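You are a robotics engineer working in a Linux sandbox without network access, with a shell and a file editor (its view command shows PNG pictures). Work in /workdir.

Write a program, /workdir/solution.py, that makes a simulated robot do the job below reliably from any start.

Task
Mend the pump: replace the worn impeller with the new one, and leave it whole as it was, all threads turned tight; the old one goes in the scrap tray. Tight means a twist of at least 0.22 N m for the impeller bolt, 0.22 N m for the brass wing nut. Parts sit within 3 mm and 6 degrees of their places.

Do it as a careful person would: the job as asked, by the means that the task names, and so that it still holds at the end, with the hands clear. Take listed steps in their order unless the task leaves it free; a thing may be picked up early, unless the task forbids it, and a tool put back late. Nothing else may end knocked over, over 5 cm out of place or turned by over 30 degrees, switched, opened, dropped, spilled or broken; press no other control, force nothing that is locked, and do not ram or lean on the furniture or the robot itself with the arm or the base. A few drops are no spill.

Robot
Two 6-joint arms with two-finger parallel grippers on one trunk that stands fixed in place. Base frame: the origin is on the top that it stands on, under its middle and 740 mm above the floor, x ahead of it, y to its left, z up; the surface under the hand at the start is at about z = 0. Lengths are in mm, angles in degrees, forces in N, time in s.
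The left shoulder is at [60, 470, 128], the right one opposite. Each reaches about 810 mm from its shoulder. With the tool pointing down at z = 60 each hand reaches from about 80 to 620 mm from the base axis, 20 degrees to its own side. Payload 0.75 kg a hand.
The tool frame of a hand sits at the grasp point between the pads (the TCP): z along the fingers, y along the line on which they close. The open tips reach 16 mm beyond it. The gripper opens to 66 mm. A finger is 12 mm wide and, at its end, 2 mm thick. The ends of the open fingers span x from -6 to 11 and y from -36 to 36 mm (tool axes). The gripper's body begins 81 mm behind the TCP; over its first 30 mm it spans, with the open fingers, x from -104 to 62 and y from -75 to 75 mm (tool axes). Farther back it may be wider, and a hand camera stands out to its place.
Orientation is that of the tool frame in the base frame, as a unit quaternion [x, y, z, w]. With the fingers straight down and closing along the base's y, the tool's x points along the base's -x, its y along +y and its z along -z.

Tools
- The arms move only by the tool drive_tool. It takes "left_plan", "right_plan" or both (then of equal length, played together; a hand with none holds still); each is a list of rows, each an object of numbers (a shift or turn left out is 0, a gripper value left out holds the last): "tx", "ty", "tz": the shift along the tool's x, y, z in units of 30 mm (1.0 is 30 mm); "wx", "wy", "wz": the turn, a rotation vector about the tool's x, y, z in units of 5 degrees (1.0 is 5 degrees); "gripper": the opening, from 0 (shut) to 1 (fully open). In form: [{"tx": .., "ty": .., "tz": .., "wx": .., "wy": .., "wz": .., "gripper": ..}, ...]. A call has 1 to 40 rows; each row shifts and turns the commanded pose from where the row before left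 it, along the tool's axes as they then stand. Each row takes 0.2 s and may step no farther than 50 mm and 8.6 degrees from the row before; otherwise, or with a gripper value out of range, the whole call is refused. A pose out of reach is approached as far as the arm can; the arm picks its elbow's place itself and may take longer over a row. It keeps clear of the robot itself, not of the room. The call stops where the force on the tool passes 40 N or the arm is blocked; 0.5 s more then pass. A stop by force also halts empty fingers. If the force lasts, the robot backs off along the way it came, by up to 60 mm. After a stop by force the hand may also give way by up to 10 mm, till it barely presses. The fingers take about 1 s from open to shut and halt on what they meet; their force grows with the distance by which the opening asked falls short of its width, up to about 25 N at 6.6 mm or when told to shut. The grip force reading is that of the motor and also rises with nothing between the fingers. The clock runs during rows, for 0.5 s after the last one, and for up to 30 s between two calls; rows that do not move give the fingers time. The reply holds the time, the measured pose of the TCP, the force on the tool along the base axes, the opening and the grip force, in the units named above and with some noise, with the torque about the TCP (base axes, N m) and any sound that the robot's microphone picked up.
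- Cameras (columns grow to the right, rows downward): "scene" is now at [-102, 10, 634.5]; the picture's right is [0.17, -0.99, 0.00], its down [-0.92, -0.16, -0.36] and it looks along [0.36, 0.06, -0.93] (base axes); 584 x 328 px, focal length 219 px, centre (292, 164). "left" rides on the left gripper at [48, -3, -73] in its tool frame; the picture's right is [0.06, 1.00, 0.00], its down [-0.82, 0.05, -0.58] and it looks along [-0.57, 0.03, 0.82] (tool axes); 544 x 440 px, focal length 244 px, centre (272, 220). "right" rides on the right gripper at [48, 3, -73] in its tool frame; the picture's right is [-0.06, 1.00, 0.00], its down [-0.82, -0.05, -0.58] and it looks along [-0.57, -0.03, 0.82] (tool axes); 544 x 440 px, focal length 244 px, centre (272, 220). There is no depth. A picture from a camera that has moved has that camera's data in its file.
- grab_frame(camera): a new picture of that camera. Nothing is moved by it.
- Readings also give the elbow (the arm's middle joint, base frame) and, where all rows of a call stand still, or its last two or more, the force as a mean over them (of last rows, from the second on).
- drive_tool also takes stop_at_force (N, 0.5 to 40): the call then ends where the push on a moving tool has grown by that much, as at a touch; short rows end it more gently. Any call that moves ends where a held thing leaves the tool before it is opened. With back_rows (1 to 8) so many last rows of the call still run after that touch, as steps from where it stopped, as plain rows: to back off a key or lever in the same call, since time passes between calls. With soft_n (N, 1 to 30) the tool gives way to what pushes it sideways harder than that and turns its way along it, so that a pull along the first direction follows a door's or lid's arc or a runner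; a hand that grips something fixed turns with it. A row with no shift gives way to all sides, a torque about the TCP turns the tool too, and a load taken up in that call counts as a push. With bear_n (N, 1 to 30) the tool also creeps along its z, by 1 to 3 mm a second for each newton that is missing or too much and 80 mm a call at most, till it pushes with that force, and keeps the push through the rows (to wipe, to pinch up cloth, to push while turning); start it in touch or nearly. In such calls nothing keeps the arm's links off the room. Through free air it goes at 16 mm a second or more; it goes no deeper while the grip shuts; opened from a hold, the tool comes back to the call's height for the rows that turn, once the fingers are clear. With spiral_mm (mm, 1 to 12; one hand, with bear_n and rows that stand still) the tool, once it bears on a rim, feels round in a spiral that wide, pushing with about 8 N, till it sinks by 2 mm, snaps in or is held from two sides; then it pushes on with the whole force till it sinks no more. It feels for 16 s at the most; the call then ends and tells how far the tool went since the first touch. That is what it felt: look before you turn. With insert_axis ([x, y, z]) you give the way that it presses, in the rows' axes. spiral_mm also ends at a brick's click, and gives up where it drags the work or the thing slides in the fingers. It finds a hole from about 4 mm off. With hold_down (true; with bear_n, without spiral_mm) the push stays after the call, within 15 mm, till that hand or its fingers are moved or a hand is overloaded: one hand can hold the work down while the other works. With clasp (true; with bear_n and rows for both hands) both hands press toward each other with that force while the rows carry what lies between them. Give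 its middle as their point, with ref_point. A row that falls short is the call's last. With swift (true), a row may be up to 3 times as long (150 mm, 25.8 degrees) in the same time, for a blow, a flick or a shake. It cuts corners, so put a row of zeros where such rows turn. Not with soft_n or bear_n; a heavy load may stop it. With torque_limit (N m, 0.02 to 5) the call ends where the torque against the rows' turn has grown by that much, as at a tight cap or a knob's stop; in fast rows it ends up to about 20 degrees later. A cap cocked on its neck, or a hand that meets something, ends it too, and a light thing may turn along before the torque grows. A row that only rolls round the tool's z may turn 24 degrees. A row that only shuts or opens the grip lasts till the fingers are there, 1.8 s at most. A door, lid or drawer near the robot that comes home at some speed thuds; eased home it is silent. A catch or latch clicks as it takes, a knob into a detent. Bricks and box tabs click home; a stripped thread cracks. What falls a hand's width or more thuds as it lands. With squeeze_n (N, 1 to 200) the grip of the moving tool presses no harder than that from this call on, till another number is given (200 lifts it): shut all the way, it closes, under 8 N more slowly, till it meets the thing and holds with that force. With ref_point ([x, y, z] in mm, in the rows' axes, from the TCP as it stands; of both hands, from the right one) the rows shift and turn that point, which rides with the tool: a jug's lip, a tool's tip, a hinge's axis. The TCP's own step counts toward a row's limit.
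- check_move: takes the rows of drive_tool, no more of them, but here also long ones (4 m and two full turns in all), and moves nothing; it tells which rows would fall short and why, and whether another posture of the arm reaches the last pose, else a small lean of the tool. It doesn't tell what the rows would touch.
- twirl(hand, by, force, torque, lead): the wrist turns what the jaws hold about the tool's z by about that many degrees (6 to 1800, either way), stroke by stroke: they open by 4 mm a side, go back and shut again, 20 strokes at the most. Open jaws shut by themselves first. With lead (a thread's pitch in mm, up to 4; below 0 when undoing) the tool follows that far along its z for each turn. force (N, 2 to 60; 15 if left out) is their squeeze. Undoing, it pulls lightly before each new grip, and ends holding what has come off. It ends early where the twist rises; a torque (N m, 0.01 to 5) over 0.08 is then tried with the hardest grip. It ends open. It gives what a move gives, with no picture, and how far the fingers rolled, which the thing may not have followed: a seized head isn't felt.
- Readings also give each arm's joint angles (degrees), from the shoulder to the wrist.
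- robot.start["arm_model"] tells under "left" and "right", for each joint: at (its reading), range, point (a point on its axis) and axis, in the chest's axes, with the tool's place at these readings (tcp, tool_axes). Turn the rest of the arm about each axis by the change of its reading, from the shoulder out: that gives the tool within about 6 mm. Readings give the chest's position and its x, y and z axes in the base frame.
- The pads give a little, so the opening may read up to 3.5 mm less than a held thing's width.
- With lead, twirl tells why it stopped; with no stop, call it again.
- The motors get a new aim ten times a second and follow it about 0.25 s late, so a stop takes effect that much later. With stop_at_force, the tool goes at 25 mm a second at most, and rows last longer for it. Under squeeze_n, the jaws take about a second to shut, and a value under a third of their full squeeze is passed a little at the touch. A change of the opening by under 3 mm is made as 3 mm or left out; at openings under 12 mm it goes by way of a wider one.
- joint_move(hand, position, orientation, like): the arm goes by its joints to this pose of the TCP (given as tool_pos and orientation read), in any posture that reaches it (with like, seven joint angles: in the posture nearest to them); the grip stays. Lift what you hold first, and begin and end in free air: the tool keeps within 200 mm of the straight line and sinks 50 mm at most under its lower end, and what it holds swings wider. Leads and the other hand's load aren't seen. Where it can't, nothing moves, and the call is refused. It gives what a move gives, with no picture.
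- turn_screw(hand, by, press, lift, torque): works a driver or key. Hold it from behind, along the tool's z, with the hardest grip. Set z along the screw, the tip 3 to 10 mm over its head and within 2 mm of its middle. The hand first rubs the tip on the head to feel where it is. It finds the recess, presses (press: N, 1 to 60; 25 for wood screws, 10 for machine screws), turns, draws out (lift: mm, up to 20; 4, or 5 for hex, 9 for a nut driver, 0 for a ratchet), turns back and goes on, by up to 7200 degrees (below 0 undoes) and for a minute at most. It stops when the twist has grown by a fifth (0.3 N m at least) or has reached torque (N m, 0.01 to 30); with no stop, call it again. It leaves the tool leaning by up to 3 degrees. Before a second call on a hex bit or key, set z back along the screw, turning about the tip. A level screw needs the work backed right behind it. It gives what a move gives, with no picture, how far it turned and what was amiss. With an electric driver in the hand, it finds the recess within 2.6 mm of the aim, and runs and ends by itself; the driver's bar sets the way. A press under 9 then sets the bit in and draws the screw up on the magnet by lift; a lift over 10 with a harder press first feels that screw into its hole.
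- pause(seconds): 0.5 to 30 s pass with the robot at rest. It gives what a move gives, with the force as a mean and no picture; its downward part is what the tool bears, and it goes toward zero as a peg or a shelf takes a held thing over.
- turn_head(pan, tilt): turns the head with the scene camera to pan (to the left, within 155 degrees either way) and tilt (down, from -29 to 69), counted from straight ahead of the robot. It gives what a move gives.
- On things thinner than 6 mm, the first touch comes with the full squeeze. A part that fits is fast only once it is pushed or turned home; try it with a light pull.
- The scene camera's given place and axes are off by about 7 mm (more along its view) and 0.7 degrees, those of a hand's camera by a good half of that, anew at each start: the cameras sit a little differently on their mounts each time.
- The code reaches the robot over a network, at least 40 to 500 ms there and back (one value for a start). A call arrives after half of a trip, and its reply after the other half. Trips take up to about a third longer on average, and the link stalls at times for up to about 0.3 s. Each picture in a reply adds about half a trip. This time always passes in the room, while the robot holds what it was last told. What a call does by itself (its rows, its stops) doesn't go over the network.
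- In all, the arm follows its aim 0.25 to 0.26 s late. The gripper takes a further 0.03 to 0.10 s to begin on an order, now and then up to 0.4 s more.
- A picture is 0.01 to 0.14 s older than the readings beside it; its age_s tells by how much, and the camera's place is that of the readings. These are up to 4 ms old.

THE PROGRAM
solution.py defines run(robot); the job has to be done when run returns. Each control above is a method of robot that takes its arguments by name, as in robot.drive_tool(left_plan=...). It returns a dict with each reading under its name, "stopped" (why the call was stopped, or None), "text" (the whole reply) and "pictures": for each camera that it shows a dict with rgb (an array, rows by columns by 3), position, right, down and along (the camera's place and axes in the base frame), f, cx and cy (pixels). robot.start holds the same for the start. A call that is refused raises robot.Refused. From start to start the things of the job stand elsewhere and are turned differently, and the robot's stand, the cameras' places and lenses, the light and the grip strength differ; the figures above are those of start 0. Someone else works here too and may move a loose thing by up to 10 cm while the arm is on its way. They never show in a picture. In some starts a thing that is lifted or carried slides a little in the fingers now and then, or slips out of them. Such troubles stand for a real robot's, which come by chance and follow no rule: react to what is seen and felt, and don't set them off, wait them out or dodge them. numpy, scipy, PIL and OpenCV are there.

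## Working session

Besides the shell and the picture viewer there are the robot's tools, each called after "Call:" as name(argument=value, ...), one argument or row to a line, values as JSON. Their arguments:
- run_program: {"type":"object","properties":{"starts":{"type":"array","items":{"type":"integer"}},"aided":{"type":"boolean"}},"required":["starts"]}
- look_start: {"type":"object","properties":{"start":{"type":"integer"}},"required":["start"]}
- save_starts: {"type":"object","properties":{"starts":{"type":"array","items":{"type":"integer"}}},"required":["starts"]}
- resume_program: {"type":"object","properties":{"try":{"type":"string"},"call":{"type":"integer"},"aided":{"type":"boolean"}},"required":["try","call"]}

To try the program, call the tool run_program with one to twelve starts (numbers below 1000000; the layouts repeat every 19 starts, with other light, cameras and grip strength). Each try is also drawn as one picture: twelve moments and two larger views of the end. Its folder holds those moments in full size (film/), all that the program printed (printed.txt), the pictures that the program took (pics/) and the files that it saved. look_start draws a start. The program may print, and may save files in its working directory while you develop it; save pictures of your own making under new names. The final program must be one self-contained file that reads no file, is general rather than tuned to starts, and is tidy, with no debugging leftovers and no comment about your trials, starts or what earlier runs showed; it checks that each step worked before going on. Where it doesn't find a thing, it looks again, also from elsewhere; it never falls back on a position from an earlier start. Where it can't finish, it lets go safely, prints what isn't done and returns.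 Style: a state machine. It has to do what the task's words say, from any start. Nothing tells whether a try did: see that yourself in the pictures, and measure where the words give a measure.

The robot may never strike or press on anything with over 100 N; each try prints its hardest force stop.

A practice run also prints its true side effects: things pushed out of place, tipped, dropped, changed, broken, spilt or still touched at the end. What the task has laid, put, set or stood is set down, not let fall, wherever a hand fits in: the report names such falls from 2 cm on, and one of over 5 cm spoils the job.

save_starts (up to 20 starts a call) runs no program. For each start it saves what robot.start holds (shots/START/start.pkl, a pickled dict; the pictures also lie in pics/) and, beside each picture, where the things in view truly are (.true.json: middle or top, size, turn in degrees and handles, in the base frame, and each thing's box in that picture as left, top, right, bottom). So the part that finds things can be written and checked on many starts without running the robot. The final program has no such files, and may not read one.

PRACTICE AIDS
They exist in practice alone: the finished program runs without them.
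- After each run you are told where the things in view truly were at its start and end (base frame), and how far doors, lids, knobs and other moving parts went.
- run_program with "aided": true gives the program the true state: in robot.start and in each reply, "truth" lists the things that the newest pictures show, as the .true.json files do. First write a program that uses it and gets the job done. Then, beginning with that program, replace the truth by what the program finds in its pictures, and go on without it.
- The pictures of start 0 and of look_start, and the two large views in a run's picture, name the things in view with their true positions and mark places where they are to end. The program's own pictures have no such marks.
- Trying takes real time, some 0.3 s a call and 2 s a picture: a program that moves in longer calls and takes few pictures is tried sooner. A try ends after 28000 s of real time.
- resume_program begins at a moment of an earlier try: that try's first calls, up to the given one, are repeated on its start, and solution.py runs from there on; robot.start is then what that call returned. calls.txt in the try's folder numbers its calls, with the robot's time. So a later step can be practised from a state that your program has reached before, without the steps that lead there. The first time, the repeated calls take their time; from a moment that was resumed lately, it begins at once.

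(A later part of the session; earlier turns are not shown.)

```bash
cd /workdir && wc -l src/*.py && cat src/a_geometry.py src/b_view.py
```

```text
  190 src/a_geometry.py
  194 src/b_view.py
  294 src/c_arm.py
  177 src/d_parts.py
  721 src/e_job.py
 1576 total
"""Mends the pump: opens it, swaps the worn impeller for the new one and closes it again.

Lengths are in mm, angles in degrees, forces in N and torques in N m, all in the base frame unless said otherwise.
"""
from collections import Counter
from contextlib import suppress

import cv2
import numpy as np
from scipy.optimize import least_squares
from scipy.spatial.transform import Rotation

UP = np.array([0.0, 0.0, 1.0])
DOWN = np.diag([-1.0, 1.0, -1.0])


class Trouble(Exception):
    """A step did not work out."""


def note(*a): pass  # DEV


def require(condition, complaint):
    if not condition:
        raise Trouble(complaint)


# ---------------------------------------------------------------- geometry


def rot(vector):
    return Rotation.from_rotvec(vector, degrees=True).as_matrix()


def rotvec(matrix):
    return Rotation.from_matrix(matrix).as_rotvec(degrees=True)


def pose(position=(0, 0, 0), turn=None):
    T = np.eye(4)
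    T[:3, 3] = position
    if turn is not None:
        T[:3, :3] = turn
    return T


def shift(x=0.0, y=0.0, z=0.0):
    return pose((x, y, z))


def spin(angle):
    return pose(turn=rot(UP * angle))


def inverse(T):
    return pose(-T[:3, :3].T @ T[:3, 3], T[:3, :3].T)


def apply(T, points):
    return np.asarray(points, float) @ T[:3, :3].T + T[:3, 3]


def gap(A, B):
    """Shift and rotation vector, in the outer axes, that take pose A to pose B."""
    return np.r_[B[:3, 3] - A[:3, 3], rotvec(B[:3, :3] @ A[:3, :3].T)]


def nudge(T, step):
    return pose(T[:3, 3] + step[:3], rot(step[3:]) @ T[:3, :3])


def wrap(angle, period=360.0):
    return (angle + period / 2) % period - period / 2


def bearing(vector):
    return np.degrees(np.arctan2(vector[1], vector[0]))


def heading(angle):
    return rot(UP * angle)[:, 0]


def apart(a, b):
    """The level distance between places."""
    return np.linalg.norm(np.asarray(a)[..., :2] - np.asarray(b)[..., :2], axis=-1)


def tilt(T):
    return np.degrees(np.arccos(np.clip(T[2, 2], -1, 1)))


def upright(position, yaw):
    return pose(position) @ spin(yaw)


def levelled(T):
    return upright(T[:3, 3], bearing(T[:3, 0]))


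def at_height(T, z):
    return shift(z=z - T[2, 3]) @ T


def hand(position, yaw, lean=0.0):
    """The hand pointing down and, by the lean, forward in the direction yaw."""
    return pose(position, rot(UP * yaw) @ DOWN @ rot([0, -lean, 0]))


def as_rows(step):
    """A step in the tool's axes, as rows for drive_tool that are short enough."""
    turn = rotvec(step[:3, :3])
    count = int(max(np.linalg.norm(step[:3, 3]) / 48, np.linalg.norm(turn) / 8.4)) + 1
    parts = [rot(-turn * k / count) @ step[:3, 3] / count for k in range(count)]
    names = ("tx", "ty", "tz", "wx", "wy", "wz")
    return [dict(zip(names, map(float, np.r_[part / 30, turn / count / 5]))) for part in parts]


# ---------------------------------------------------------------- shapes
# An outline is an array of edge points: place, tangent, outward direction and polarity
# (+1: brighter outside, -1: darker outside, 0: either). A solid is a list of convex point clouds.


def circle(radius, z, count, centre=(0, 0), polarity=0):
    a = (np.arange(count) + 0.5) * 2 * np.pi / count
    out = np.stack([np.cos(a), np.sin(a), np.zeros(count)], 1)
    return np.hstack([out * radius + [*centre, z], np.cross(UP, out), out, np.full((count, 1), polarity)])


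def segment(a, b, count, out, polarity=0):
    a, b = np.array(a, float), np.array(b, float)
    t = (np.arange(count)[:, None] + 0.5) / count
    rest = np.r_[(b - a) / np.linalg.norm(b - a), out, polarity]
    return np.hstack([a + t * (b - a), np.tile(rest, (count, 1))])


def cylinder(radius, bottom, top, chamfer=0.0):
    rings = ((radius - chamfer, bottom), (radius, bottom + chamfer), (radius, top - chamfer), (radius - chamfer, top))
    return np.vstack([circle(r, z, 24)[:, :3] for r, z in rings])


def rounded_box(size, radius, z):
    ball = np.vstack([circle(np.cos(a), np.sin(a), 16)[:, :3] for a in np.radians([-80, -55, -30, -8, 8, 30, 55, 80])])
    return np.sign(ball) * (np.array(size) / 2 - radius) + radius * ball + UP * z


def finger_outline(opening):
    parts, y = [], opening / 2
    for s in (1, -1):
        parts += [segment((1, s * (y + 0.15), 15.3), (7.8, s * (y + 0.2), 15.5), 14, (0, -s, 1), 1),
                  segment((-1.2, s * (y + 0.25), 13.4), (-10.78, s * (y + 2.81), -14), 24, (-1, -s, 0), 1),
                  segment((9.7, s * (y + 2.08), 13.55), (13.34, s * (y + 9.65), -4), 24, (1, 0, 0), 1)]
    return np.vstack(parts)


def finger_solid(opening):
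    finger = np.array([(-25, 6, -55), (-1.2, 0, 13.4), (1, 0, 15.6), (8, 0, 15.6), (9.9, 2, 13.6),
                       (13.5, 9.7, -4), (21, 25, -38), (-25, 70, -55)]) + [0, opening / 2, 0]
    return [finger, finger * [1, -1, 1]]


# Origins: the strainer's top face, the housing's top face, the impeller's and the nut's underside,
# the bolt's top and the key's tip. The studs, the wings and the key's handle lie along x.
HOLES = np.array([radius * heading(360 * k / count) for radius, count in ((26.42, 12), (37.58, 18), (48.8, 22))
                  for k in range(count) if count != 22 or k % 11])
STRAINER = np.vstack([circle(82, 0, 120, polarity=1)] + [circle(2.75, 0, 8, hole[:2], 1) for hole in HOLES])
IMPELLER = np.vstack([circle(40, 3, 80), circle(13, 19.5, 40), circle(6.2, 20, 20, polarity=1)])
BOLT = [cylinder(10.15, -12, -6.3, 0.8), cylinder(4.8, -7, 0, 0.3)]
KEY_HOLE = circle(3.1, -1.2, 24, polarity=1)
KEY_SHAFT = np.vstack([segment((0, s * 2.5, 50), (0, s * 2.5, 2), 30, (0, s, 0), 1) for s in (1, -1)]
                      + [circle(2.3, 0.2, 40, polarity=1)[np.r_[:6, 34:40]]])
STUD_END = np.vstack([segment((0, s * 4.1, 0.5), (0, s * 4.1, 8), 8, (0, s, 0), -1) for s in (1, -1)]
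                     + [circle(4.1, 0, 24, polarity=-1)[np.r_[:5, 19:24]], circle(3.2, 12, 24, polarity=-1)[8:16]])
KEY_HANDLE = [rounded_box((78, 15, 20), 4.7, 106.5), cylinder(4.5, 87, 98)]
WING = np.array([(x, y, z) for x, z in ((6, 1), (6, 8), (13.6, 21), (16, 21), (19.5, 20), (19.5, 15)) for y in (-2, 2)])
NUT = [cylinder(8, 0.5, 10.2, 0.8), WING, WING * [-1, 1, 1]]
TRAY = [np.array([(x, y, z) for x in (-62.5, 62.5) for y in (-62.5, 62.5) for z in (-4, 26)])]
IMPELLER_BULK = [cylinder(41, 0, 11), cylinder(14, 0, 21)]

STRAINER_TOP = 142.0    # heights above the bench
HOUSING_TOP = 108.0
IMPELLER_SEAT = 98.0
BOLT_TOP = 131.0
BLOCK_TOP = 40.0
KEY_TIP = 4.0
TRAY_FLOOR = 4.0
STUD_TOP = 153.0
STUD = 62.0             # from the pump's axis
POLE = np.array([0.0, 0.0, 35.0, 700.0])    # the trunk: x, y, radius, top


# ---------------------------------------------------------------- pictures


def camera_pose(picture):
    u, _, vt = np.linalg.svd(np.array([picture["right"], picture["down"], picture["along"]], float).T)
    return pose(picture["position"], u @ vt)


def level_grid(x_range, y_range, z, cell):
    x, y = np.meshgrid(np.arange(*x_range, cell), np.arange(*y_range, cell), indexing="ij")
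    return np.dstack([x, y, np.full(x.shape, float(z))])


class View:
    """A picture with its camera's pose. Colours are judged against that of the wooden bench."""

    def __init__(self, picture, camera, wood=None):
        self.rgb = picture["rgb"]  # DEV
        self.camera = camera
        self.focal = picture["f"]
        self.centre = np.array([picture["cx"], picture["cy"]])
        self.log = cv2.GaussianBlur(np.log(picture["rgb"].astype(np.float32) + 12), (0, 0), 0.7)
        self.clear = np.pad(np.ones(np.array(self.log.shape[:2]) - 6, np.float32), 3)
        tint = np.dstack([self.log.mean(2), self.log[..., 0] - self.log[..., 1], self.log[..., 1] - self.log[..., 2]])
        if wood is None:
            bench = self.sample(tint, self.project(level_grid((0, 400), (-350, 350), 0, 8))).reshape(-1, 3)
            wood = np.median(bench[bench[:, 2] >= np.median(bench[:, 2]) - 0.1], 0)
        self.wood = wood
        self.light, self.red, self.yellow = np.moveaxis(tint - wood, 2, 0)

    def colour(self, name):
        """How far each pixel has the named colour, from 0 to 1."""
        margin = {"brass": lambda: np.minimum(self.yellow - 0.22, 0.35 - self.red),
                  "yellow": lambda: self.yellow - 0.7,
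                  "red": lambda: np.minimum(self.red - 0.6, 0.1 - self.yellow),
                  "rust": lambda: np.minimum(self.red - 0.2, 0.6 - self.red + np.minimum(self.yellow + 0.05, 0)),
                  "grey": lambda: np.minimum(-0.12 - self.light, 0.18 - np.hypot(self.red + 0.17, self.yellow + 0.27)),
                  "steel": lambda: 0.2 - np.hypot(self.red + 0.17, self.yellow + 0.27),
                  "paper": lambda: np.minimum(self.light - 0.05, -0.08 - self.red),
                  "wood": lambda: 0.14 - np.hypot(1.4 * self.red, self.yellow)}[name]()
        return np.clip(0.5 + margin / 0.15, 0, 1).astype(np.float32)

    def project(self, points):
        p = apply(inverse(self.camera), points)
        return self.centre + self.focal * p[..., :2] / np.maximum(p[..., 2:], 1)

    @staticmethod
    def sample(image, pixels):
        uv = (pixels.reshape(-1, pixels.shape[-2], 2) - 0.5).astype(np.float32)
        values = cv2.remap(image, uv, None, cv2.INTER_LINEAR, borderMode=cv2.BORDER_REPLICATE)
        return values.reshape(pixels.shape[:-1] + image.shape[2:])

    def chart(self, colour, grid):
        """A colour's mask laid out on a level grid."""
        return self.sample(self.colour(colour) * self.clear, self.project(grid))

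    def locate(self, colour, centre, span, radius, cell=2.0):
        """The fullest round patch of a colour at the height of centre: its middle, filled share and long axis."""
        size = span + radius
        grid = level_grid(centre[0] + np.array([-size, size]), centre[1] + np.array([-size, size]), centre[2], cell)
        mask = self.chart(colour, grid)
        ticks = np.arange(-1.5 * radius // cell, 1.5 * radius // cell + 2) * cell
        distance = np.hypot(*np.meshgrid(ticks, ticks)) / radius
        disc = (distance < 1) / np.sum(distance < 1)
        score = cv2.filter2D(mask, -1, disc - 0.5 * disc.max() * ((distance > 1.2) & (distance < 1.5)),
                             borderType=cv2.BORDER_CONSTANT)
        middle = grid.reshape(-1, 3)[np.argmax(score - (apart(grid, centre) > span))]
        for _ in range(3):
            weight = (mask * (apart(grid, middle) < 1.1 * radius)).ravel() + 1e-9
            middle = np.average(grid.reshape(-1, 3), 0, weight)
        axis = np.linalg.eigh(np.cov(grid.reshape(-1, 3).T, aweights=weight))[1][:, -1]
        return upright(middle, bearing(axis)), weight.sum() * cell ** 2 / (np.pi * radius ** 2)

    def paint(self, solid, T, corner, size, fine=4):
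        """A solid's silhouette in a window of the picture."""
        canvas = np.zeros((size[1] * fine, size[0] * fine), np.uint8)
        for piece in solid:
            uv = np.clip(((self.project(apply(T, piece)) - corner) * fine - 0.5) * 16, -1e6, 1e6)
            cv2.fillConvexPoly(canvas, cv2.convexHull(uv.round().astype(np.int32)), 255, cv2.LINE_8, 4)
        return cv2.resize(canvas, tuple(map(int, size)), interpolation=cv2.INTER_AREA).astype(np.float32) / 255

    def hide(self, solid, T):
        covered = self.paint(solid, T, np.zeros(2), self.clear.shape[::-1], 1)
        self.clear = self.clear * (1 - cv2.dilate(covered, np.ones((3, 3))))

    def match(self, solid, colour, guesses, slack):
        """Fits a solid's silhouette to a colour, from the best of the guesses. Gives its pose and the overlap."""
        uv = self.project(np.vstack([apply(T, np.vstack(solid)) for T in guesses]))
        limit = np.array(self.clear.shape[::-1])
        corner = np.clip(uv.min(0) - 14, 0, limit - 8).astype(int)
        size = np.clip(uv.max(0) + 14, corner + 8, limit).astype(int) - corner
        window = np.s_[corner[1]:corner[1] + size[1], corner[0]:corner[0] + size[0]]
        mask, clear = self.colour(colour)[window], self.clear[window]
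        rims = cv2.findContours((mask > 0.5).astype(np.uint8), cv2.RETR_EXTERNAL, cv2.CHAIN_APPROX_SIMPLE)[0]
        mask = np.maximum(mask, cv2.erode(cv2.drawContours(np.zeros(mask.shape, np.uint8), rims, -1, 1, -1), None))

        def misfit(T, blur, fine=4):
            return cv2.GaussianBlur((self.paint(solid, T, corner, size, fine) - mask) * clear, (0, 0), blur).ravel()

        T = prior = min(guesses, key=lambda guess: np.sum(misfit(guess, 2, 1) ** 2))
        stiffness = np.diag(0.5 / np.asarray(slack, float) ** 2)
        for blur in (4, 4, 3, 2, 2, 1.2, 1.2, 1.2):
            J = np.array([(misfit(nudge(T, e), blur) - misfit(nudge(T, -e), blur)) / (2 * e.sum())
                          for e in np.diag([0.3, 0.3, 0.3, 1, 1, 1])])
            T = nudge(T, np.linalg.solve(J @ J.T + stiffness, stiffness @ gap(T, prior) - J @ misfit(T, blur)))
        drawn = self.paint(solid, T, corner, size)
        nearby = clear * cv2.dilate(drawn, np.ones((13, 13)))
        self.matched = (solid, T)  # DEV
        return T, np.sum(np.minimum(drawn, mask) * clear) / max(np.sum(np.maximum(drawn, mask) * nearby), 30)

    def trace(self, outline, T):
        """The outline's points in space and in the picture, and their outward normals there."""
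        points = apply(T, outline[:, :3])
        uv = self.project(points)
        along, out = (self.project(points + 0.05 * outline[:, k:k + 3] @ T[:3, :3].T) - uv for k in (3, 6))
        normal = along[:, ::-1] * [1, -1] / (np.linalg.norm(along, axis=1, keepdims=True) + 1e-12)
        return points, uv, normal * np.where((normal * out).sum(1) < 0, -1, 1)[:, None]

    def facing(self, outline, T):
        """The outline of a round thing, turned about its axis so that its x points at the camera."""
        turn = rot(UP * bearing(apply(inverse(T), self.camera[:3, 3])))
        return np.hstack([(outline[:, :9].reshape(-1, 3) @ turn.T).reshape(-1, 9), outline[:, 9:]])

    def edges(self, uv, normal, polarity, reach):
        """How far along each normal the likeliest edge lies, and whether there is one."""
        s = np.arange(-reach - 1, reach + 1.01, 0.5)
        values = self.sample(self.log, uv[:, None] + normal[:, None] * s[:, None])
        step, s = values[:, 2:] - values[:, :-2], s[1:-1]
        strength = np.where(polarity[:, None] != 0, polarity[:, None] * step.mean(2), np.sqrt((step ** 2).mean(2)))
        inner = strength[:, 1:-1]
        peak = (inner >= strength[:, 2:]) & (inner > strength[:, :-2])
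        k = np.argmax(peak * inner * np.exp(-0.5 * (s[1:-1] / reach) ** 2), 1) + 1
        i = np.arange(len(uv))
        a, b, c = strength[i, k - 1], strength[i, k], strength[i, k + 1]
        return s[k] + 0.25 * (a - c) / np.minimum(a - 2 * b + c, -1e-6), peak[i, k - 1] & (b > 0.03)

    def edge_rating(self, outline):
        """A function that tells how well an outline lies on edges, for a pose and many shifts of it."""
        smooth = cv2.GaussianBlur(self.log, (0, 0), 1.0)
        slopes = [cv2.Sobel(smooth, cv2.CV_32F, *d) / 8 * self.clear[..., None] for d in ((1, 0), (0, 1))]

        def rate(T, shifts):
            points, _, normal = self.trace(outline, T)
            uv = self.project(points + shifts)
            rise = sum(self.sample(slope, uv) * normal[:, k:k + 1] for k, slope in enumerate(slopes))
            rise = np.where(outline[:, 9] != 0, rise.mean(2) * outline[:, 9], np.sqrt((rise ** 2).mean(2)))
            return np.clip(rise, -0.1, 0.1).mean(1)

        return rate

    def hole_rating(self, holes):
        """A function that tells how well a pattern of holes lies on small dark spots."""
        dark = cv2.morphologyEx(self.light, cv2.MORPH_BLACKHAT, np.ones((15, 15)))
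        dark = cv2.GaussianBlur(np.minimum(dark, 0.6) * self.clear, (0, 0), 1.5)
        return lambda T, shifts: self.sample(dark, self.project(apply(T, holes) + shifts)).mean(1)

    def measure(self, outline, T, reach):
        """For each point of an outline: its shift per unit of motion, its way to an edge, and if it is found and seen."""
        points, uv, normal = self.trace(outline, T)
        offset, found = self.edges(uv, normal, outline[:, 9], reach)
        motions = [np.tile(e, (len(uv), 1)) for e in np.eye(3)]
        motions += [np.radians(np.cross(e, points - T[:3, 3])) for e in np.eye(3)]
        J = np.array([((self.project(points + 0.01 * m) - uv) * normal).sum(1) * 100 for m in motions]).T
        return J, offset, found, self.sample(self.clear, uv) > 0.99


def search(ratings, guesses, span, step):
    """Slides each guessed pose over a grid of level shifts; gives the one that is rated best."""
    grid = level_grid((-span, span + 0.01), (-span, span + 0.01), 0, step).reshape(-1, 1, 3)
    scores = np.array([sum(rate(T, grid) for rate in ratings) for T in guesses])
    guess, cell = np.unravel_index(scores.argmax(), scores.shape)
    return pose(grid[cell, 0]) @ guesses[guess]


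def fit(sights, T, slack, reaches=(4, 3, 2, 2, 1.5, 1.5), bloom=0.001):
    """Draws a thing's outline onto the edges in each (view, outline). Gives its pose and the share that matches.

    Blur may make the thing look thinner or thicker by about `bloom` pixels."""
    prior, stiffness, step = T, np.diag(0.5 / np.r_[slack, bloom] ** 2), np.zeros(7)
    for reach in reaches:
        J, offset, found, seen = map(np.concatenate, zip(*[view.measure(edge, T, reach) for view, edge in sights]))
        J, step[:6] = np.c_[J, np.ones(len(J))], 0
        for _ in range(6):
            weight = found * seen / (1 + ((offset - J @ step) * 4 / reach) ** 2) ** 2
            step = np.linalg.solve(J.T @ (J * weight[:, None]) + stiffness,
                                   J.T @ (weight * offset) + stiffness @ np.r_[gap(T, prior), 0])
        T = nudge(T, step[:6])
    fit.bloom = step[6]  # DEV
    matched = found & seen & (abs(offset - J @ step) < 0.7)
    k = 0  # DEV
    for view, edge in sights: view.__dict__.setdefault('fits', []).append((edge, T, matched[k:k + len(edge)])); k += len(edge)  # DEV
    return T, matched.sum() / max(seen.sum(), 0.25 * len(seen))
```

```bash
cd /workdir && cat src/c_arm.py
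```

```text
# ---------------------------------------------------------------- the robot


class Link:
    """The robot and its latest readings."""

    def __init__(self, robot):
        self.robot = robot
        self.reading = dict(robot.start)

    def call(self, name, **arguments):
        try:
            reply = getattr(self.robot, name)(**arguments)
        except self.robot.Refused as refusal:
            raise Trouble(f"{name} was refused: {refusal}")
        self.reading.update(reply)
        return reply

    def picture(self, camera):
        return self.call("grab_frame", camera=camera)["pictures"][camera]


class Arm:
    """One arm. Its poses are corrected for the joints' zero errors, its moves for their stiction."""

    JOINTS = [0, 1, 3, 4, 5, 6]
    WRIST = 200.0                                               # behind the TCP
    STIFFNESS = np.array([2.5, 2.4, 4.0, 0.7, 1.5, 0.2])        # N m per degree
    PLAY = np.array([0.15, 0.9, 0.4, 0.15, 0.18, 0.25])         # how far a moving joint trails its aim
    TRUST = np.array([0.15, 0.6, 0.3, 0.3, 0.3, 0.2])           # weight of the felt against the reckoned lead
    FINE = np.array([0.06, 0.08, 0.08, 0.12, 0.12, 0.3])        # the least turn that is worth asking for
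    BODY = np.array([(0, y, -96, 26) for y in (-62, -30, 0, 30, 62)]    # the gripper as balls: centre and radius
                    + [(0, s * 42, -52, 20) for s in (1, -1)] + [(3, s * 32, -18, 13) for s in (1, -1)]
                    + [(55, 0, -84, 24), (-78, 0, -135, 32), (0, 0, -150, 45), (0, 0, -200, 50)], float)

    def __init__(self, link, side):
        self.link, self.side = link, side
        self.sign = 1 if side == "left" else -1
        model = link.reading["arm_model"][side]
        chest = pose(link.reading["chest position"], np.array(link.reading["chest axes"]).T)
        axes = np.array(model["axis"])[self.JOINTS] @ chest[:3, :3].T
        self.axes = axes / np.linalg.norm(axes, axis=1, keepdims=True)
        self.points = apply(chest, np.array(model["point"])[self.JOINTS])
        self.limits = np.array(model["range"])[self.JOINTS]
        self.zero = np.array(model["at"])[self.JOINTS]
        self.home = chest @ pose(model["tcp"], Rotation.from_matrix(np.array(model["tool_axes"]).T).as_matrix())
        self.shoulder = self.points[1]
        self.bias = np.zeros(6)
        self.aim, self.play = None, self.PLAY
        self.mount = inverse(self.reported()) @ camera_pose(link.reading["pictures"][side])
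        self.wood = None

    # ---- where it is

    def read(self, name):
        return np.array(self.link.reading[f"{self.side}_{name}"])

    def opening(self):
        return float(self.read("opening"))

    def twist(self):
        """The torque with which the hand turns things anticlockwise, as seen from above."""
        return -float(self.read("ft_torque")[2])

    def reported(self):
        return pose(self.read("tool_pos"), Rotation.from_quat(self.read("orientation")).as_matrix())

    def kinematics(self, q):
        """The tool's pose at joint angles q, and its change per degree of each joint."""
        T, axes, points = np.eye(4), [], []
        for axis, point, turn in zip(self.axes, self.points, rot(self.axes * (q - self.zero)[:, None])):
            axes.append(T[:3, :3] @ axis)
            points.append(apply(T, point))
            T = T @ pose(point - turn @ point, turn)
        T = T @ self.home
        return T, np.hstack([np.radians(np.cross(axes, T[:3, 3] - np.array(points))), axes]).T

    def angles(self):
        """The true joint angles: the rounded readings, refined by the reported pose, plus the zero errors."""
        q = self.read("joint angles")[self.JOINTS]
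        T, J = self.kinematics(q)
        weighted = J.T / np.repeat([0.06, 0.04], 3) ** 2
        return q + np.linalg.solve(weighted @ J + np.eye(6) / 0.04 ** 2, weighted @ gap(T, self.reported())) + self.bias

    def tool(self):
        return self.kinematics(self.angles())[0]

    def azimuth(self, position):
        return bearing(position - self.shoulder)

    def lead(self):
        """How far each joint's aim is ahead of the joint, from the motors' torques and from what was asked."""
        T, J = self.kinematics(self.angles())
        at_wrist = np.degrees(J[:3].T) + np.cross(J[3:].T, -self.WRIST * T[:3, 2])
        torques = np.r_[at_wrist[:3] @ self.read("contact_force") / 1000, J[3:, 3:].T @ self.read("ft_torque")]
        felt = -torques / self.STIFFNESS
        if self.aim is None:
            return felt
        reckoned = self.aim - self.angles()
        return reckoned + self.TRUST * (felt - reckoned)

    # ---- what it sees

    def view(self):
        view = View(self.link.picture(self.side), self.tool() @ self.mount, self.wood)
        view.hide(finger_solid(self.opening()), self.tool())
        return view

    def find_mount(self):
        """Finds where the hand's camera truly sits, from the open fingers over the bare bench."""
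        picture = self.link.picture(self.side)
        wood = View(picture, self.tool() @ self.mount, np.zeros(3))
        between = np.s_[int(wood.centre[1]) - 100:int(wood.centre[1]) + 60, int(wood.centre[0]) - 45:int(wood.centre[0]) + 45]
        self.wood = np.array([np.median(channel[between]) for channel in (wood.light, wood.red, wood.yellow)])
        view, outline = View(picture, self.mount, self.wood), finger_outline(self.opening())
        T = search([view.edge_rating(outline)], [shift(z=z) for z in range(-14, 15, 2)], 12, 0.6)
        T, share = fit([(view, outline)], T, [6, 6, 6, 0.3, 0.3, 0.3])
        note('mount', self.side, gap(np.eye(4), T), share, self.wood)  # DEV
        if share > 0.6:
            self.mount = inverse(T) @ self.mount
        return share > 0.6

    # ---- where it can go

    def solve(self, target, q):
        """The joint angles near q for a pose, or None."""
        for _ in range(30):
            T, J = self.kinematics(q)
            error = gap(T, target)
            if np.abs(error).max() < 0.005:
                return q
            step = np.linalg.solve(J.T @ J + 1e-4 * np.eye(6), J.T @ error)
            q = q + step * min(1, 20 / np.abs(step).max())
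        return None

    def allows(self, q, margin=1.0):
        return np.all((q - self.bias > self.limits[:, 0] + margin) & (q - self.bias < self.limits[:, 1] - margin))

    def posture(self, target):
        """The joint angles for a pose, with the elbow up, or None where the arm cannot take it."""
        azimuth = self.azimuth(target[:3, 3])
        turn = wrap(bearing(-target[:3, 0]) - azimuth)
        q = self.solve(target, np.array([-self.sign * azimuth, 10, 80, 0, 90, self.sign * turn]))
        if q is None:
            return None
        q[5] = wrap(q[5])
        return q if self.allows(q) else None

    def clearance(self, T, obstacles):
        """How far the gripper at T keeps from each upright cylinder (x, y, radius, top), and the forearm from the trunk."""
        balls = np.c_[apply(T, self.BODY[:, :3]), self.BODY[:, 3]][:, None]
        gaps = np.maximum(apart(balls, obstacles) - obstacles[:, 2], balls[..., 2] - obstacles[:, 3]) - balls[..., 3]
        forearm = np.linspace(balls[-1, 0, :3], self.shoulder, 20)
        return np.r_[gaps.min(0), apart(forearm, POLE).min() - POLE[2] - 35]

    def line(self, q, target, pace):
        """Joint angles along the straight line from q to a pose, a row apart; the wrist rolls within its range."""
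        start, end = self.kinematics(q)[0], self.posture(target)
        require(end is not None, f"a place is out of the {self.side} arm's reach")
        lean = np.cross(start[:3, 2], target[:3, 2])
        size = np.linalg.norm(lean)
        lean *= np.degrees(np.arctan2(size, start[:3, 2] @ target[:3, 2])) / (size + 1e-12)
        way = np.r_[target[:3, 3] - start[:3, 3], lean]
        swing = np.linalg.norm(lean) + abs(end[5] - q[5] - end[0] + q[0])
        count = int(np.ceil(max(np.linalg.norm(way[:3]) / pace, swing / 6.0, 1)))
        path, first = [], q
        for k in range(1, count + 1):
            q = self.solve(nudge(start, way * k / count), q)
            require(q is not None and self.allows(np.r_[q[:5], 0], -2), f"a way leads out of the {self.side} arm's reach")
            path.append(np.r_[q[:5], first[5] + (end[5] - first[5]) * k / count])
        return path

    # ---- how it moves

    def drive(self, rows, **options):
        """Plays rows. Gives whether a torque limit ended them; any other stop is a trouble."""
        stopped = self.link.call("drive_tool", **{f"{self.side}_plan": rows}, **options)["stopped"]
        if stopped:
            note('   STOP', stopped)  # DEV
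            self.aim = None
            require("torque_limit" in options and "torque" in stopped, stopped)
        return bool(stopped)

    def move(self, *targets, pace=35.0, rest=0, pressing=False):
        """Goes through poses on straight lines, leading each joint by its stiction in the way that it is to turn.

        A greater lead that a joint has is kept, unless it comes from pressing on something."""
        path = [self.angles()]
        for target in targets:
            path += self.line(path[-1], target, pace)
        anchor, turned, lead, way = path[0].copy(), path[0].copy(), self.lead(), np.zeros(6)
        before, rows = self.kinematics(anchor + lead - self.bias)[0], []
        for q in path[1:]:
            moving = np.abs(q - anchor) > self.FINE
            turning = moving & (np.sign(q - anchor) != way)
            way[moving], turned[turning], anchor[moving] = np.sign(q - anchor)[moving], anchor[turning], q[moving]
            lead = way * (self.play if pressing else np.maximum(self.play, way * lead))
            after = self.kinematics(q + lead - self.bias)[0]
            rows += as_rows(inverse(before) @ after)
            before = after
        rows += [{}] * rest
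        self.aim = None
        for k in range(0, len(rows), 40):
            self.drive(rows[k:k + 40])
        dragged = (way * (self.angles() - turned) > 0.6) & (not pressing)
        self.aim = self.angles() + way * self.play
        self.play = np.where(dragged, np.clip(way * self.lead(), 0.6 * self.PLAY, 1.7 * self.PLAY), self.play)
        self.aim = np.where(dragged, self.angles() + way * self.play, path[-1] + lead)

    def travel(self, target, height):
        """Rises to a height, crosses round the trunk and comes down to a pose."""
        here = self.tool()
        way = [at_height(T, max(T[2, 3], height)) for T in (here, target)]
        line = np.linspace(way[0][:3, 3], way[1][:3, 3], 21)
        nearest = np.argmin(apart(line, POLE))
        if 0 < nearest < 20 and apart(line[nearest], POLE) < 175:
            corner = np.r_[185 * heading(bearing(line[nearest] + [20, 0, 0]))[:2], line[nearest, 2]]
            way.insert(1, pose(corner, way[int(nearest > 10)][:3, :3]))
        self.move(*way[int(here[2, 3] >= height):], target, rest=2)

    def push(self, way):
        """Shifts the aim along the base's axes without turning it."""
        if self.aim is not None:
            self.aim = self.solve(pose(way) @ self.kinematics(self.aim)[0], self.aim)
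        self.drive(as_rows(pose(self.tool()[:3, :3].T @ way)))

    def glide(self, point, goal, beyond=0.0, force=4.0, near=6.0):
        """Steers a point of the hand up or down the plumb line through goal, in steps that are shortest when near.

        Goes on straight past goal by `beyond`, or ends where the hand bears with `force`. Gives how far short it is."""
        frame = rot(UP * self.azimuth(goal))
        errors, free = [(apply(self.tool(), point) - goal) @ frame], []
        way = -np.sign(errors[0][2])
        load = 0  # DEV
        while way * errors[-1][2] < beyond - 0.7 and len(errors) < 90:
            size = np.clip((-way * errors[-1][2] - near) / 3, 1, 3)
            limit = size * np.array([0.5, 1]) * (way * errors[-1][2] < 1)
            self.push(frame @ np.r_[np.clip(-0.6 * errors[-1][:2], -limit, limit), way * size])
            errors.append((apply(self.tool(), point) - goal) @ frame)
            load = -way * self.read("contact_force")[2]
            gained = [way * (errors[-1][2] - before[2]) for before in errors[::-1]]
            if gained[1] > 0.5:
                free.append(load)
            stalled = len(gained) > 2 and gained[2] < 0.5 * size
            bearing_with = load - (np.median(free) if free else 12)
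            if bearing_with > (force if stalled else force + 8) or len(gained) > 12 and gained[12] < 1:
                break
        note('    glide', len(errors), np.median(free) if free else None, float(load), np.round(np.array(errors[-5:]).T, 1).tolist())  # DEV
        return -way * errors[-1][2]

    def relax(self):
        """Takes the strain out of the joints, so that the hand stays put when it lets go."""
        self.move(self.tool())

    def grip(self, opening):
        self.drive([{"gripper": opening / 66}, {}])
        return self.opening()

    def roll(self, angle, pace=20.0, **options):
        """Rolls the hand about its own axis, anticlockwise as seen from above. Gives whether a torque limit ended it."""
        count = int(np.ceil(abs(angle) / pace))
        stopped = self.drive([{"wz": -angle / count / 5}] * count, **options)
        if self.aim is not None:
            self.aim[5] = self.angles()[5] + np.sign(angle) * self.sign * self.play[5]
        return stopped


class Survey:
    """Works out the pump's place and the joints' zero errors from the hands' sightings of the pump."""

    def __init__(self, arms):
        self.arms, self.sightings = arms, []

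    def add(self, arm, seen):
        """Takes in a sighting, corrects the arms and gives the pump's pose."""
        self.sightings.append((self.arms.index(arm), arm.angles() - arm.bias, inverse(arm.tool()) @ seen))
        spread = np.r_[np.tile([0.7, 0.7, 0.7, 2.5, 2.5, 2.5], 2), 50, 50, 0.7, 20]
        guess = at_height(levelled(seen), STRAINER_TOP)

        def pump_at(x):
            return nudge(guess, np.r_[x[12:15], 0, 0, x[15]])

        def misfit(x):
            errors = [gap(self.arms[k].kinematics(q + x[6 * k:6 * k + 6])[0] @ relative, pump_at(x))
                      for k, q, relative in self.sightings]
            return np.r_[(np.array(errors) / np.repeat([0.7, 0.25], 3)).ravel(), x / spread]

        x = least_squares(misfit, np.zeros(16), method="lm").x
        for k, each in enumerate(self.arms):
            each.bias, each.aim = x[6 * k:6 * k + 6], None
        note('survey', x[:12], pump_at(x)[:3, 3], 'res', np.abs(misfit(x)[:-16]).max())  # DEV
        return pump_at(x)
```

```bash
cd /workdir && cat src/d_parts.py
```

```text
# ---------------------------------------------------------------- the parts


class Part:
    """A loose part: how it is seen and gripped, where it was seen last, and how it sits in the hand if it is held."""

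    GRIP_HEIGHT = 0.0       # of the pads above the part's origin
    PAD = np.zeros(3)       # the point of the hand that goes there
    LEAN = 0.0
    YAWS = range(0, 360, 15)
    OPENING, WIDTH = 52.0, 0.0
    STAND = 0.0             # its origin's height when it stands on the bench
    CRUISE = 215.0          # the height at which the hand clears everything with it
    COLOUR, RADIUS, MIDDLE, FILL = "brass", 0.0, 0.0, (0.0, 0.0)    # the patch of colour that it makes

    def __init__(self, name, arm, T):
        self.name, self.arm, self.pose = name, arm, T
        self.held, self.lost = None, False

    def grasp(self, yaw):
        """The hand's pose in the part's frame."""
        return hand(UP * self.GRIP_HEIGHT, yaw, self.LEAN) @ pose(-self.PAD)

    def grip_point(self):
        return self.pose[:3, 3] + UP * self.GRIP_HEIGHT

    def is_gripped(self):
        return abs(self.arm.opening() - self.WIDTH) < 2.5

    def spot(self, view, span, centre):
        """Finds the part roughly, by its colour, at the height where it was and within a span of a centre."""
        centre = np.r_[centre[:2], self.pose[2, 3] + self.MIDDLE]
        T, fill = view.locate(self.COLOUR, centre, span, self.RADIUS, 1 + span / 150)
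        note('  spot', self.name, T[:3, 3], fill)  # DEV
        require(self.FILL[0] < fill < self.FILL[1], f"the {self.name} is not to be seen")
        self.pose = shift(z=-self.MIDDLE) @ T

    def see(self, view, span=5.0):
        """Finds the part exactly: in the hand, within a short span of where it was, or by its colour within a long one."""
        if self.held is not None:
            self.pose = self.arm.tool() @ self.held
        if span > 30:
            self.spot(view, span, self.pose[:3, 3])
        T, share = self.align(view, min(span, 24), span > 30)
        note('  see', self.name, T[:3, 3], round(bearing(T[:3, 0])), round(tilt(T), 1), 'd', gap(self.pose, T)[:3], float(share))  # DEV
        require(share > 1, f"the {self.name} is not where it was expected")
        self.pose = T
        if self.held is not None:
            self.held = inverse(self.arm.tool()) @ T
        return T

    def raised(self, span):
        """The poses to try at different heights: a held part may have slid down in the fingers."""
        heights = np.linspace(-span / 3, span / 3, 5) if self.held is None else (0, -2, -4, -6, -8)
        return [shift(z=z) @ self.pose for z in heights]

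    def align(self, view, span, any_yaw):
        """Fits the part's shape. Gives its pose, and how well it matches (1 is just enough)."""
        raise NotImplementedError


class Strainer(Part):
    GRIP_HEIGHT, OPENING, WIDTH = 19.0, 66.0, 31.1
    COLOUR, RADIUS, MIDDLE, FILL = "grey", 82.0, -6.0, (0.55, 1.2)
    STAND, CRUISE = 34.0, 225.0

    def align(self, view, span, any_yaw):
        yaws = range(-90, 90, 3) if any_yaw else range(-6, 7, 2)
        guesses = [T @ spin(yaw) for T in self.raised(span) for yaw in yaws]
        T = search([view.hole_rating(HOLES)], guesses, span, 1.5)
        for _ in range(2):
            T, share = fit([(view, STRAINER)], T, [30, 30, 30, 5, 5, 5])
        return T, share / 0.42


class Fastener(Part):
    """A threaded part that the fingers spin by half turns."""

    HALF_TURNS = 13         # from tight to free
    PITCH = 1.0
    LAG = 0.0               # by which it trails the fingers that undo it
    TWIST = 0.0             # the reading, with the wrist's friction in it, at which the fingers are done
    undone = 0              # half turns
    misses = 0              # of its thread

    def rise(self):
        return self.PITCH / 2 * np.clip(self.undone, 0, self.HALF_TURNS)

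    def count_half_turn(self, way):
        before = self.rise()
        self.undone += way
        self.pose = shift(z=self.rise() - before) @ self.pose


class Nut(Fastener):
    GRIP_HEIGHT, OPENING, WIDTH = 19.5, 52.0, 14.6
    YAWS = (0, 180)
    RADIUS, MIDDLE, FILL = 22.0, 12.0, (0.12, 0.7)
    PITCH, LAG, TWIST = 1.25, 26.0, 0.58

    def align(self, view, span, any_yaw):
        if self.held is None:
            guesses = [self.pose @ spin(yaw) for yaw in range(-90, 90, 10)]
            slack = [5, 5, 0.5 if self.pose[2, 3] < 50 else 0.1, 0.1, 0.1, 30]
        else:
            guesses = [T @ spin(yaw) for T in self.raised(span) for yaw in range(-20, 21, 10)]
            slack = [0.1, 0.1, 3, 2, 2, 30]
        T, overlap = view.match(NUT, "brass", guesses, slack)
        return T, overlap / 0.7


class Impeller(Part):
    GRIP_HEIGHT, PAD, LEAN, OPENING, WIDTH = 16.5, np.array([4, 0, 11.5]), 22.0, 45.0, 25.3
    RADIUS, MIDDLE, FILL = 40.0, 6.0, (0.6, 1.25)

    def align(self, view, span, any_yaw):
        T = search([view.edge_rating(IMPELLER)], self.raised(span), span, 0.8)
        T, share = fit([(view, IMPELLER)], T, [5, 5, 4, 3, 3, 0.1] if self.held is not None else [5, 5, 4, 1, 1, 0.1])
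        return T, share / 0.4


class WornImpeller(Impeller):
    COLOUR = "rust"


class Bolt(Fastener):
    GRIP_HEIGHT, OPENING, WIDTH = 4.8, 34.0, 18.4
    TWIST = 0.14

    def grip_point(self):
        """The fingers take more of the collar as it rises off the impeller's hub."""
        return super().grip_point() - UP * 0.45 * self.rise()

    def align(self, view, span, any_yaw):
        if self.held is None:
            steps = np.arange(-span, span + 0.1, 3)
            guesses, slack = [shift(x, y) @ self.pose for x in steps for y in steps], [5, 5, 0.1, 0.1, 0.1, 0.1]
        else:
            guesses, slack = self.raised(span), [0.1, 0.1, 3, 0.1, 0.1, 0.1]
        T, overlap = view.match(BOLT, "steel", guesses, slack)
        return T, overlap / 0.72


class Key(Part):
    GRIP_HEIGHT, LEAN, OPENING, WIDTH = 106.5, 30.0, 45.0, 13.9
    YAWS, CRUISE = (0, 180), 280.0
    COLOUR, RADIUS, MIDDLE, FILL = "yellow", 42.0, 108.0, (0.07, 0.6)

    def align(self, view, span, any_yaw):
        if self.held is None:
            T, overlap = view.match(KEY_HANDLE, "brass", [self.pose], [9, 9, 0.5, 0.1, 0.1, 10])
            return T, overlap / 0.75
        view.hide(KEY_HANDLE, self.pose)
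        grip = self.pose @ shift(z=self.GRIP_HEIGHT)
        swings = [grip @ pose(turn=rot([a, b, 0])) @ shift(z=-self.GRIP_HEIGHT)
                  for a in np.arange(-5, 5.1, 0.5) for b in np.arange(-9, 9.1, 0.6)]
        return self.fit_shaft([view], search([view.edge_rating(view.facing(KEY_SHAFT, self.pose))], swings, 0, 1), 0.5)

    def fit_shaft(self, views, T, slide):
        """Fits the shaft of the held key, which may swing about the grip and slide in it a little."""
        down = np.r_[0, 0, -self.GRIP_HEIGHT, np.zeros(7)]
        sights = [(view, view.facing(KEY_SHAFT, T) + down) for view in views]
        grip, share = fit(sights, T @ shift(z=self.GRIP_HEIGHT), [slide] * 3 + [4, 4, 0.1], (3, 3, 2, 2, 2), 1)
        return grip @ shift(z=-self.GRIP_HEIGHT), share / 0.45


class Tray(Part):
    STAND = TRAY_FLOOR
    COLOUR, RADIUS, MIDDLE, FILL = "red", 68.0, 18.0, (0.6, 1.3)

    def align(self, view, span, any_yaw):
        steps = np.linspace(-span, span, 5)
        guesses = [upright(self.pose[:3, 3] + [x, y, 0], yaw) for x in steps for y in steps for yaw in range(0, 90, 10)]
        T, overlap = view.match(TRAY, "red", guesses, [9, 9, 0.02, 0.01, 0.01, 10])
        return T, overlap / 0.7
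```

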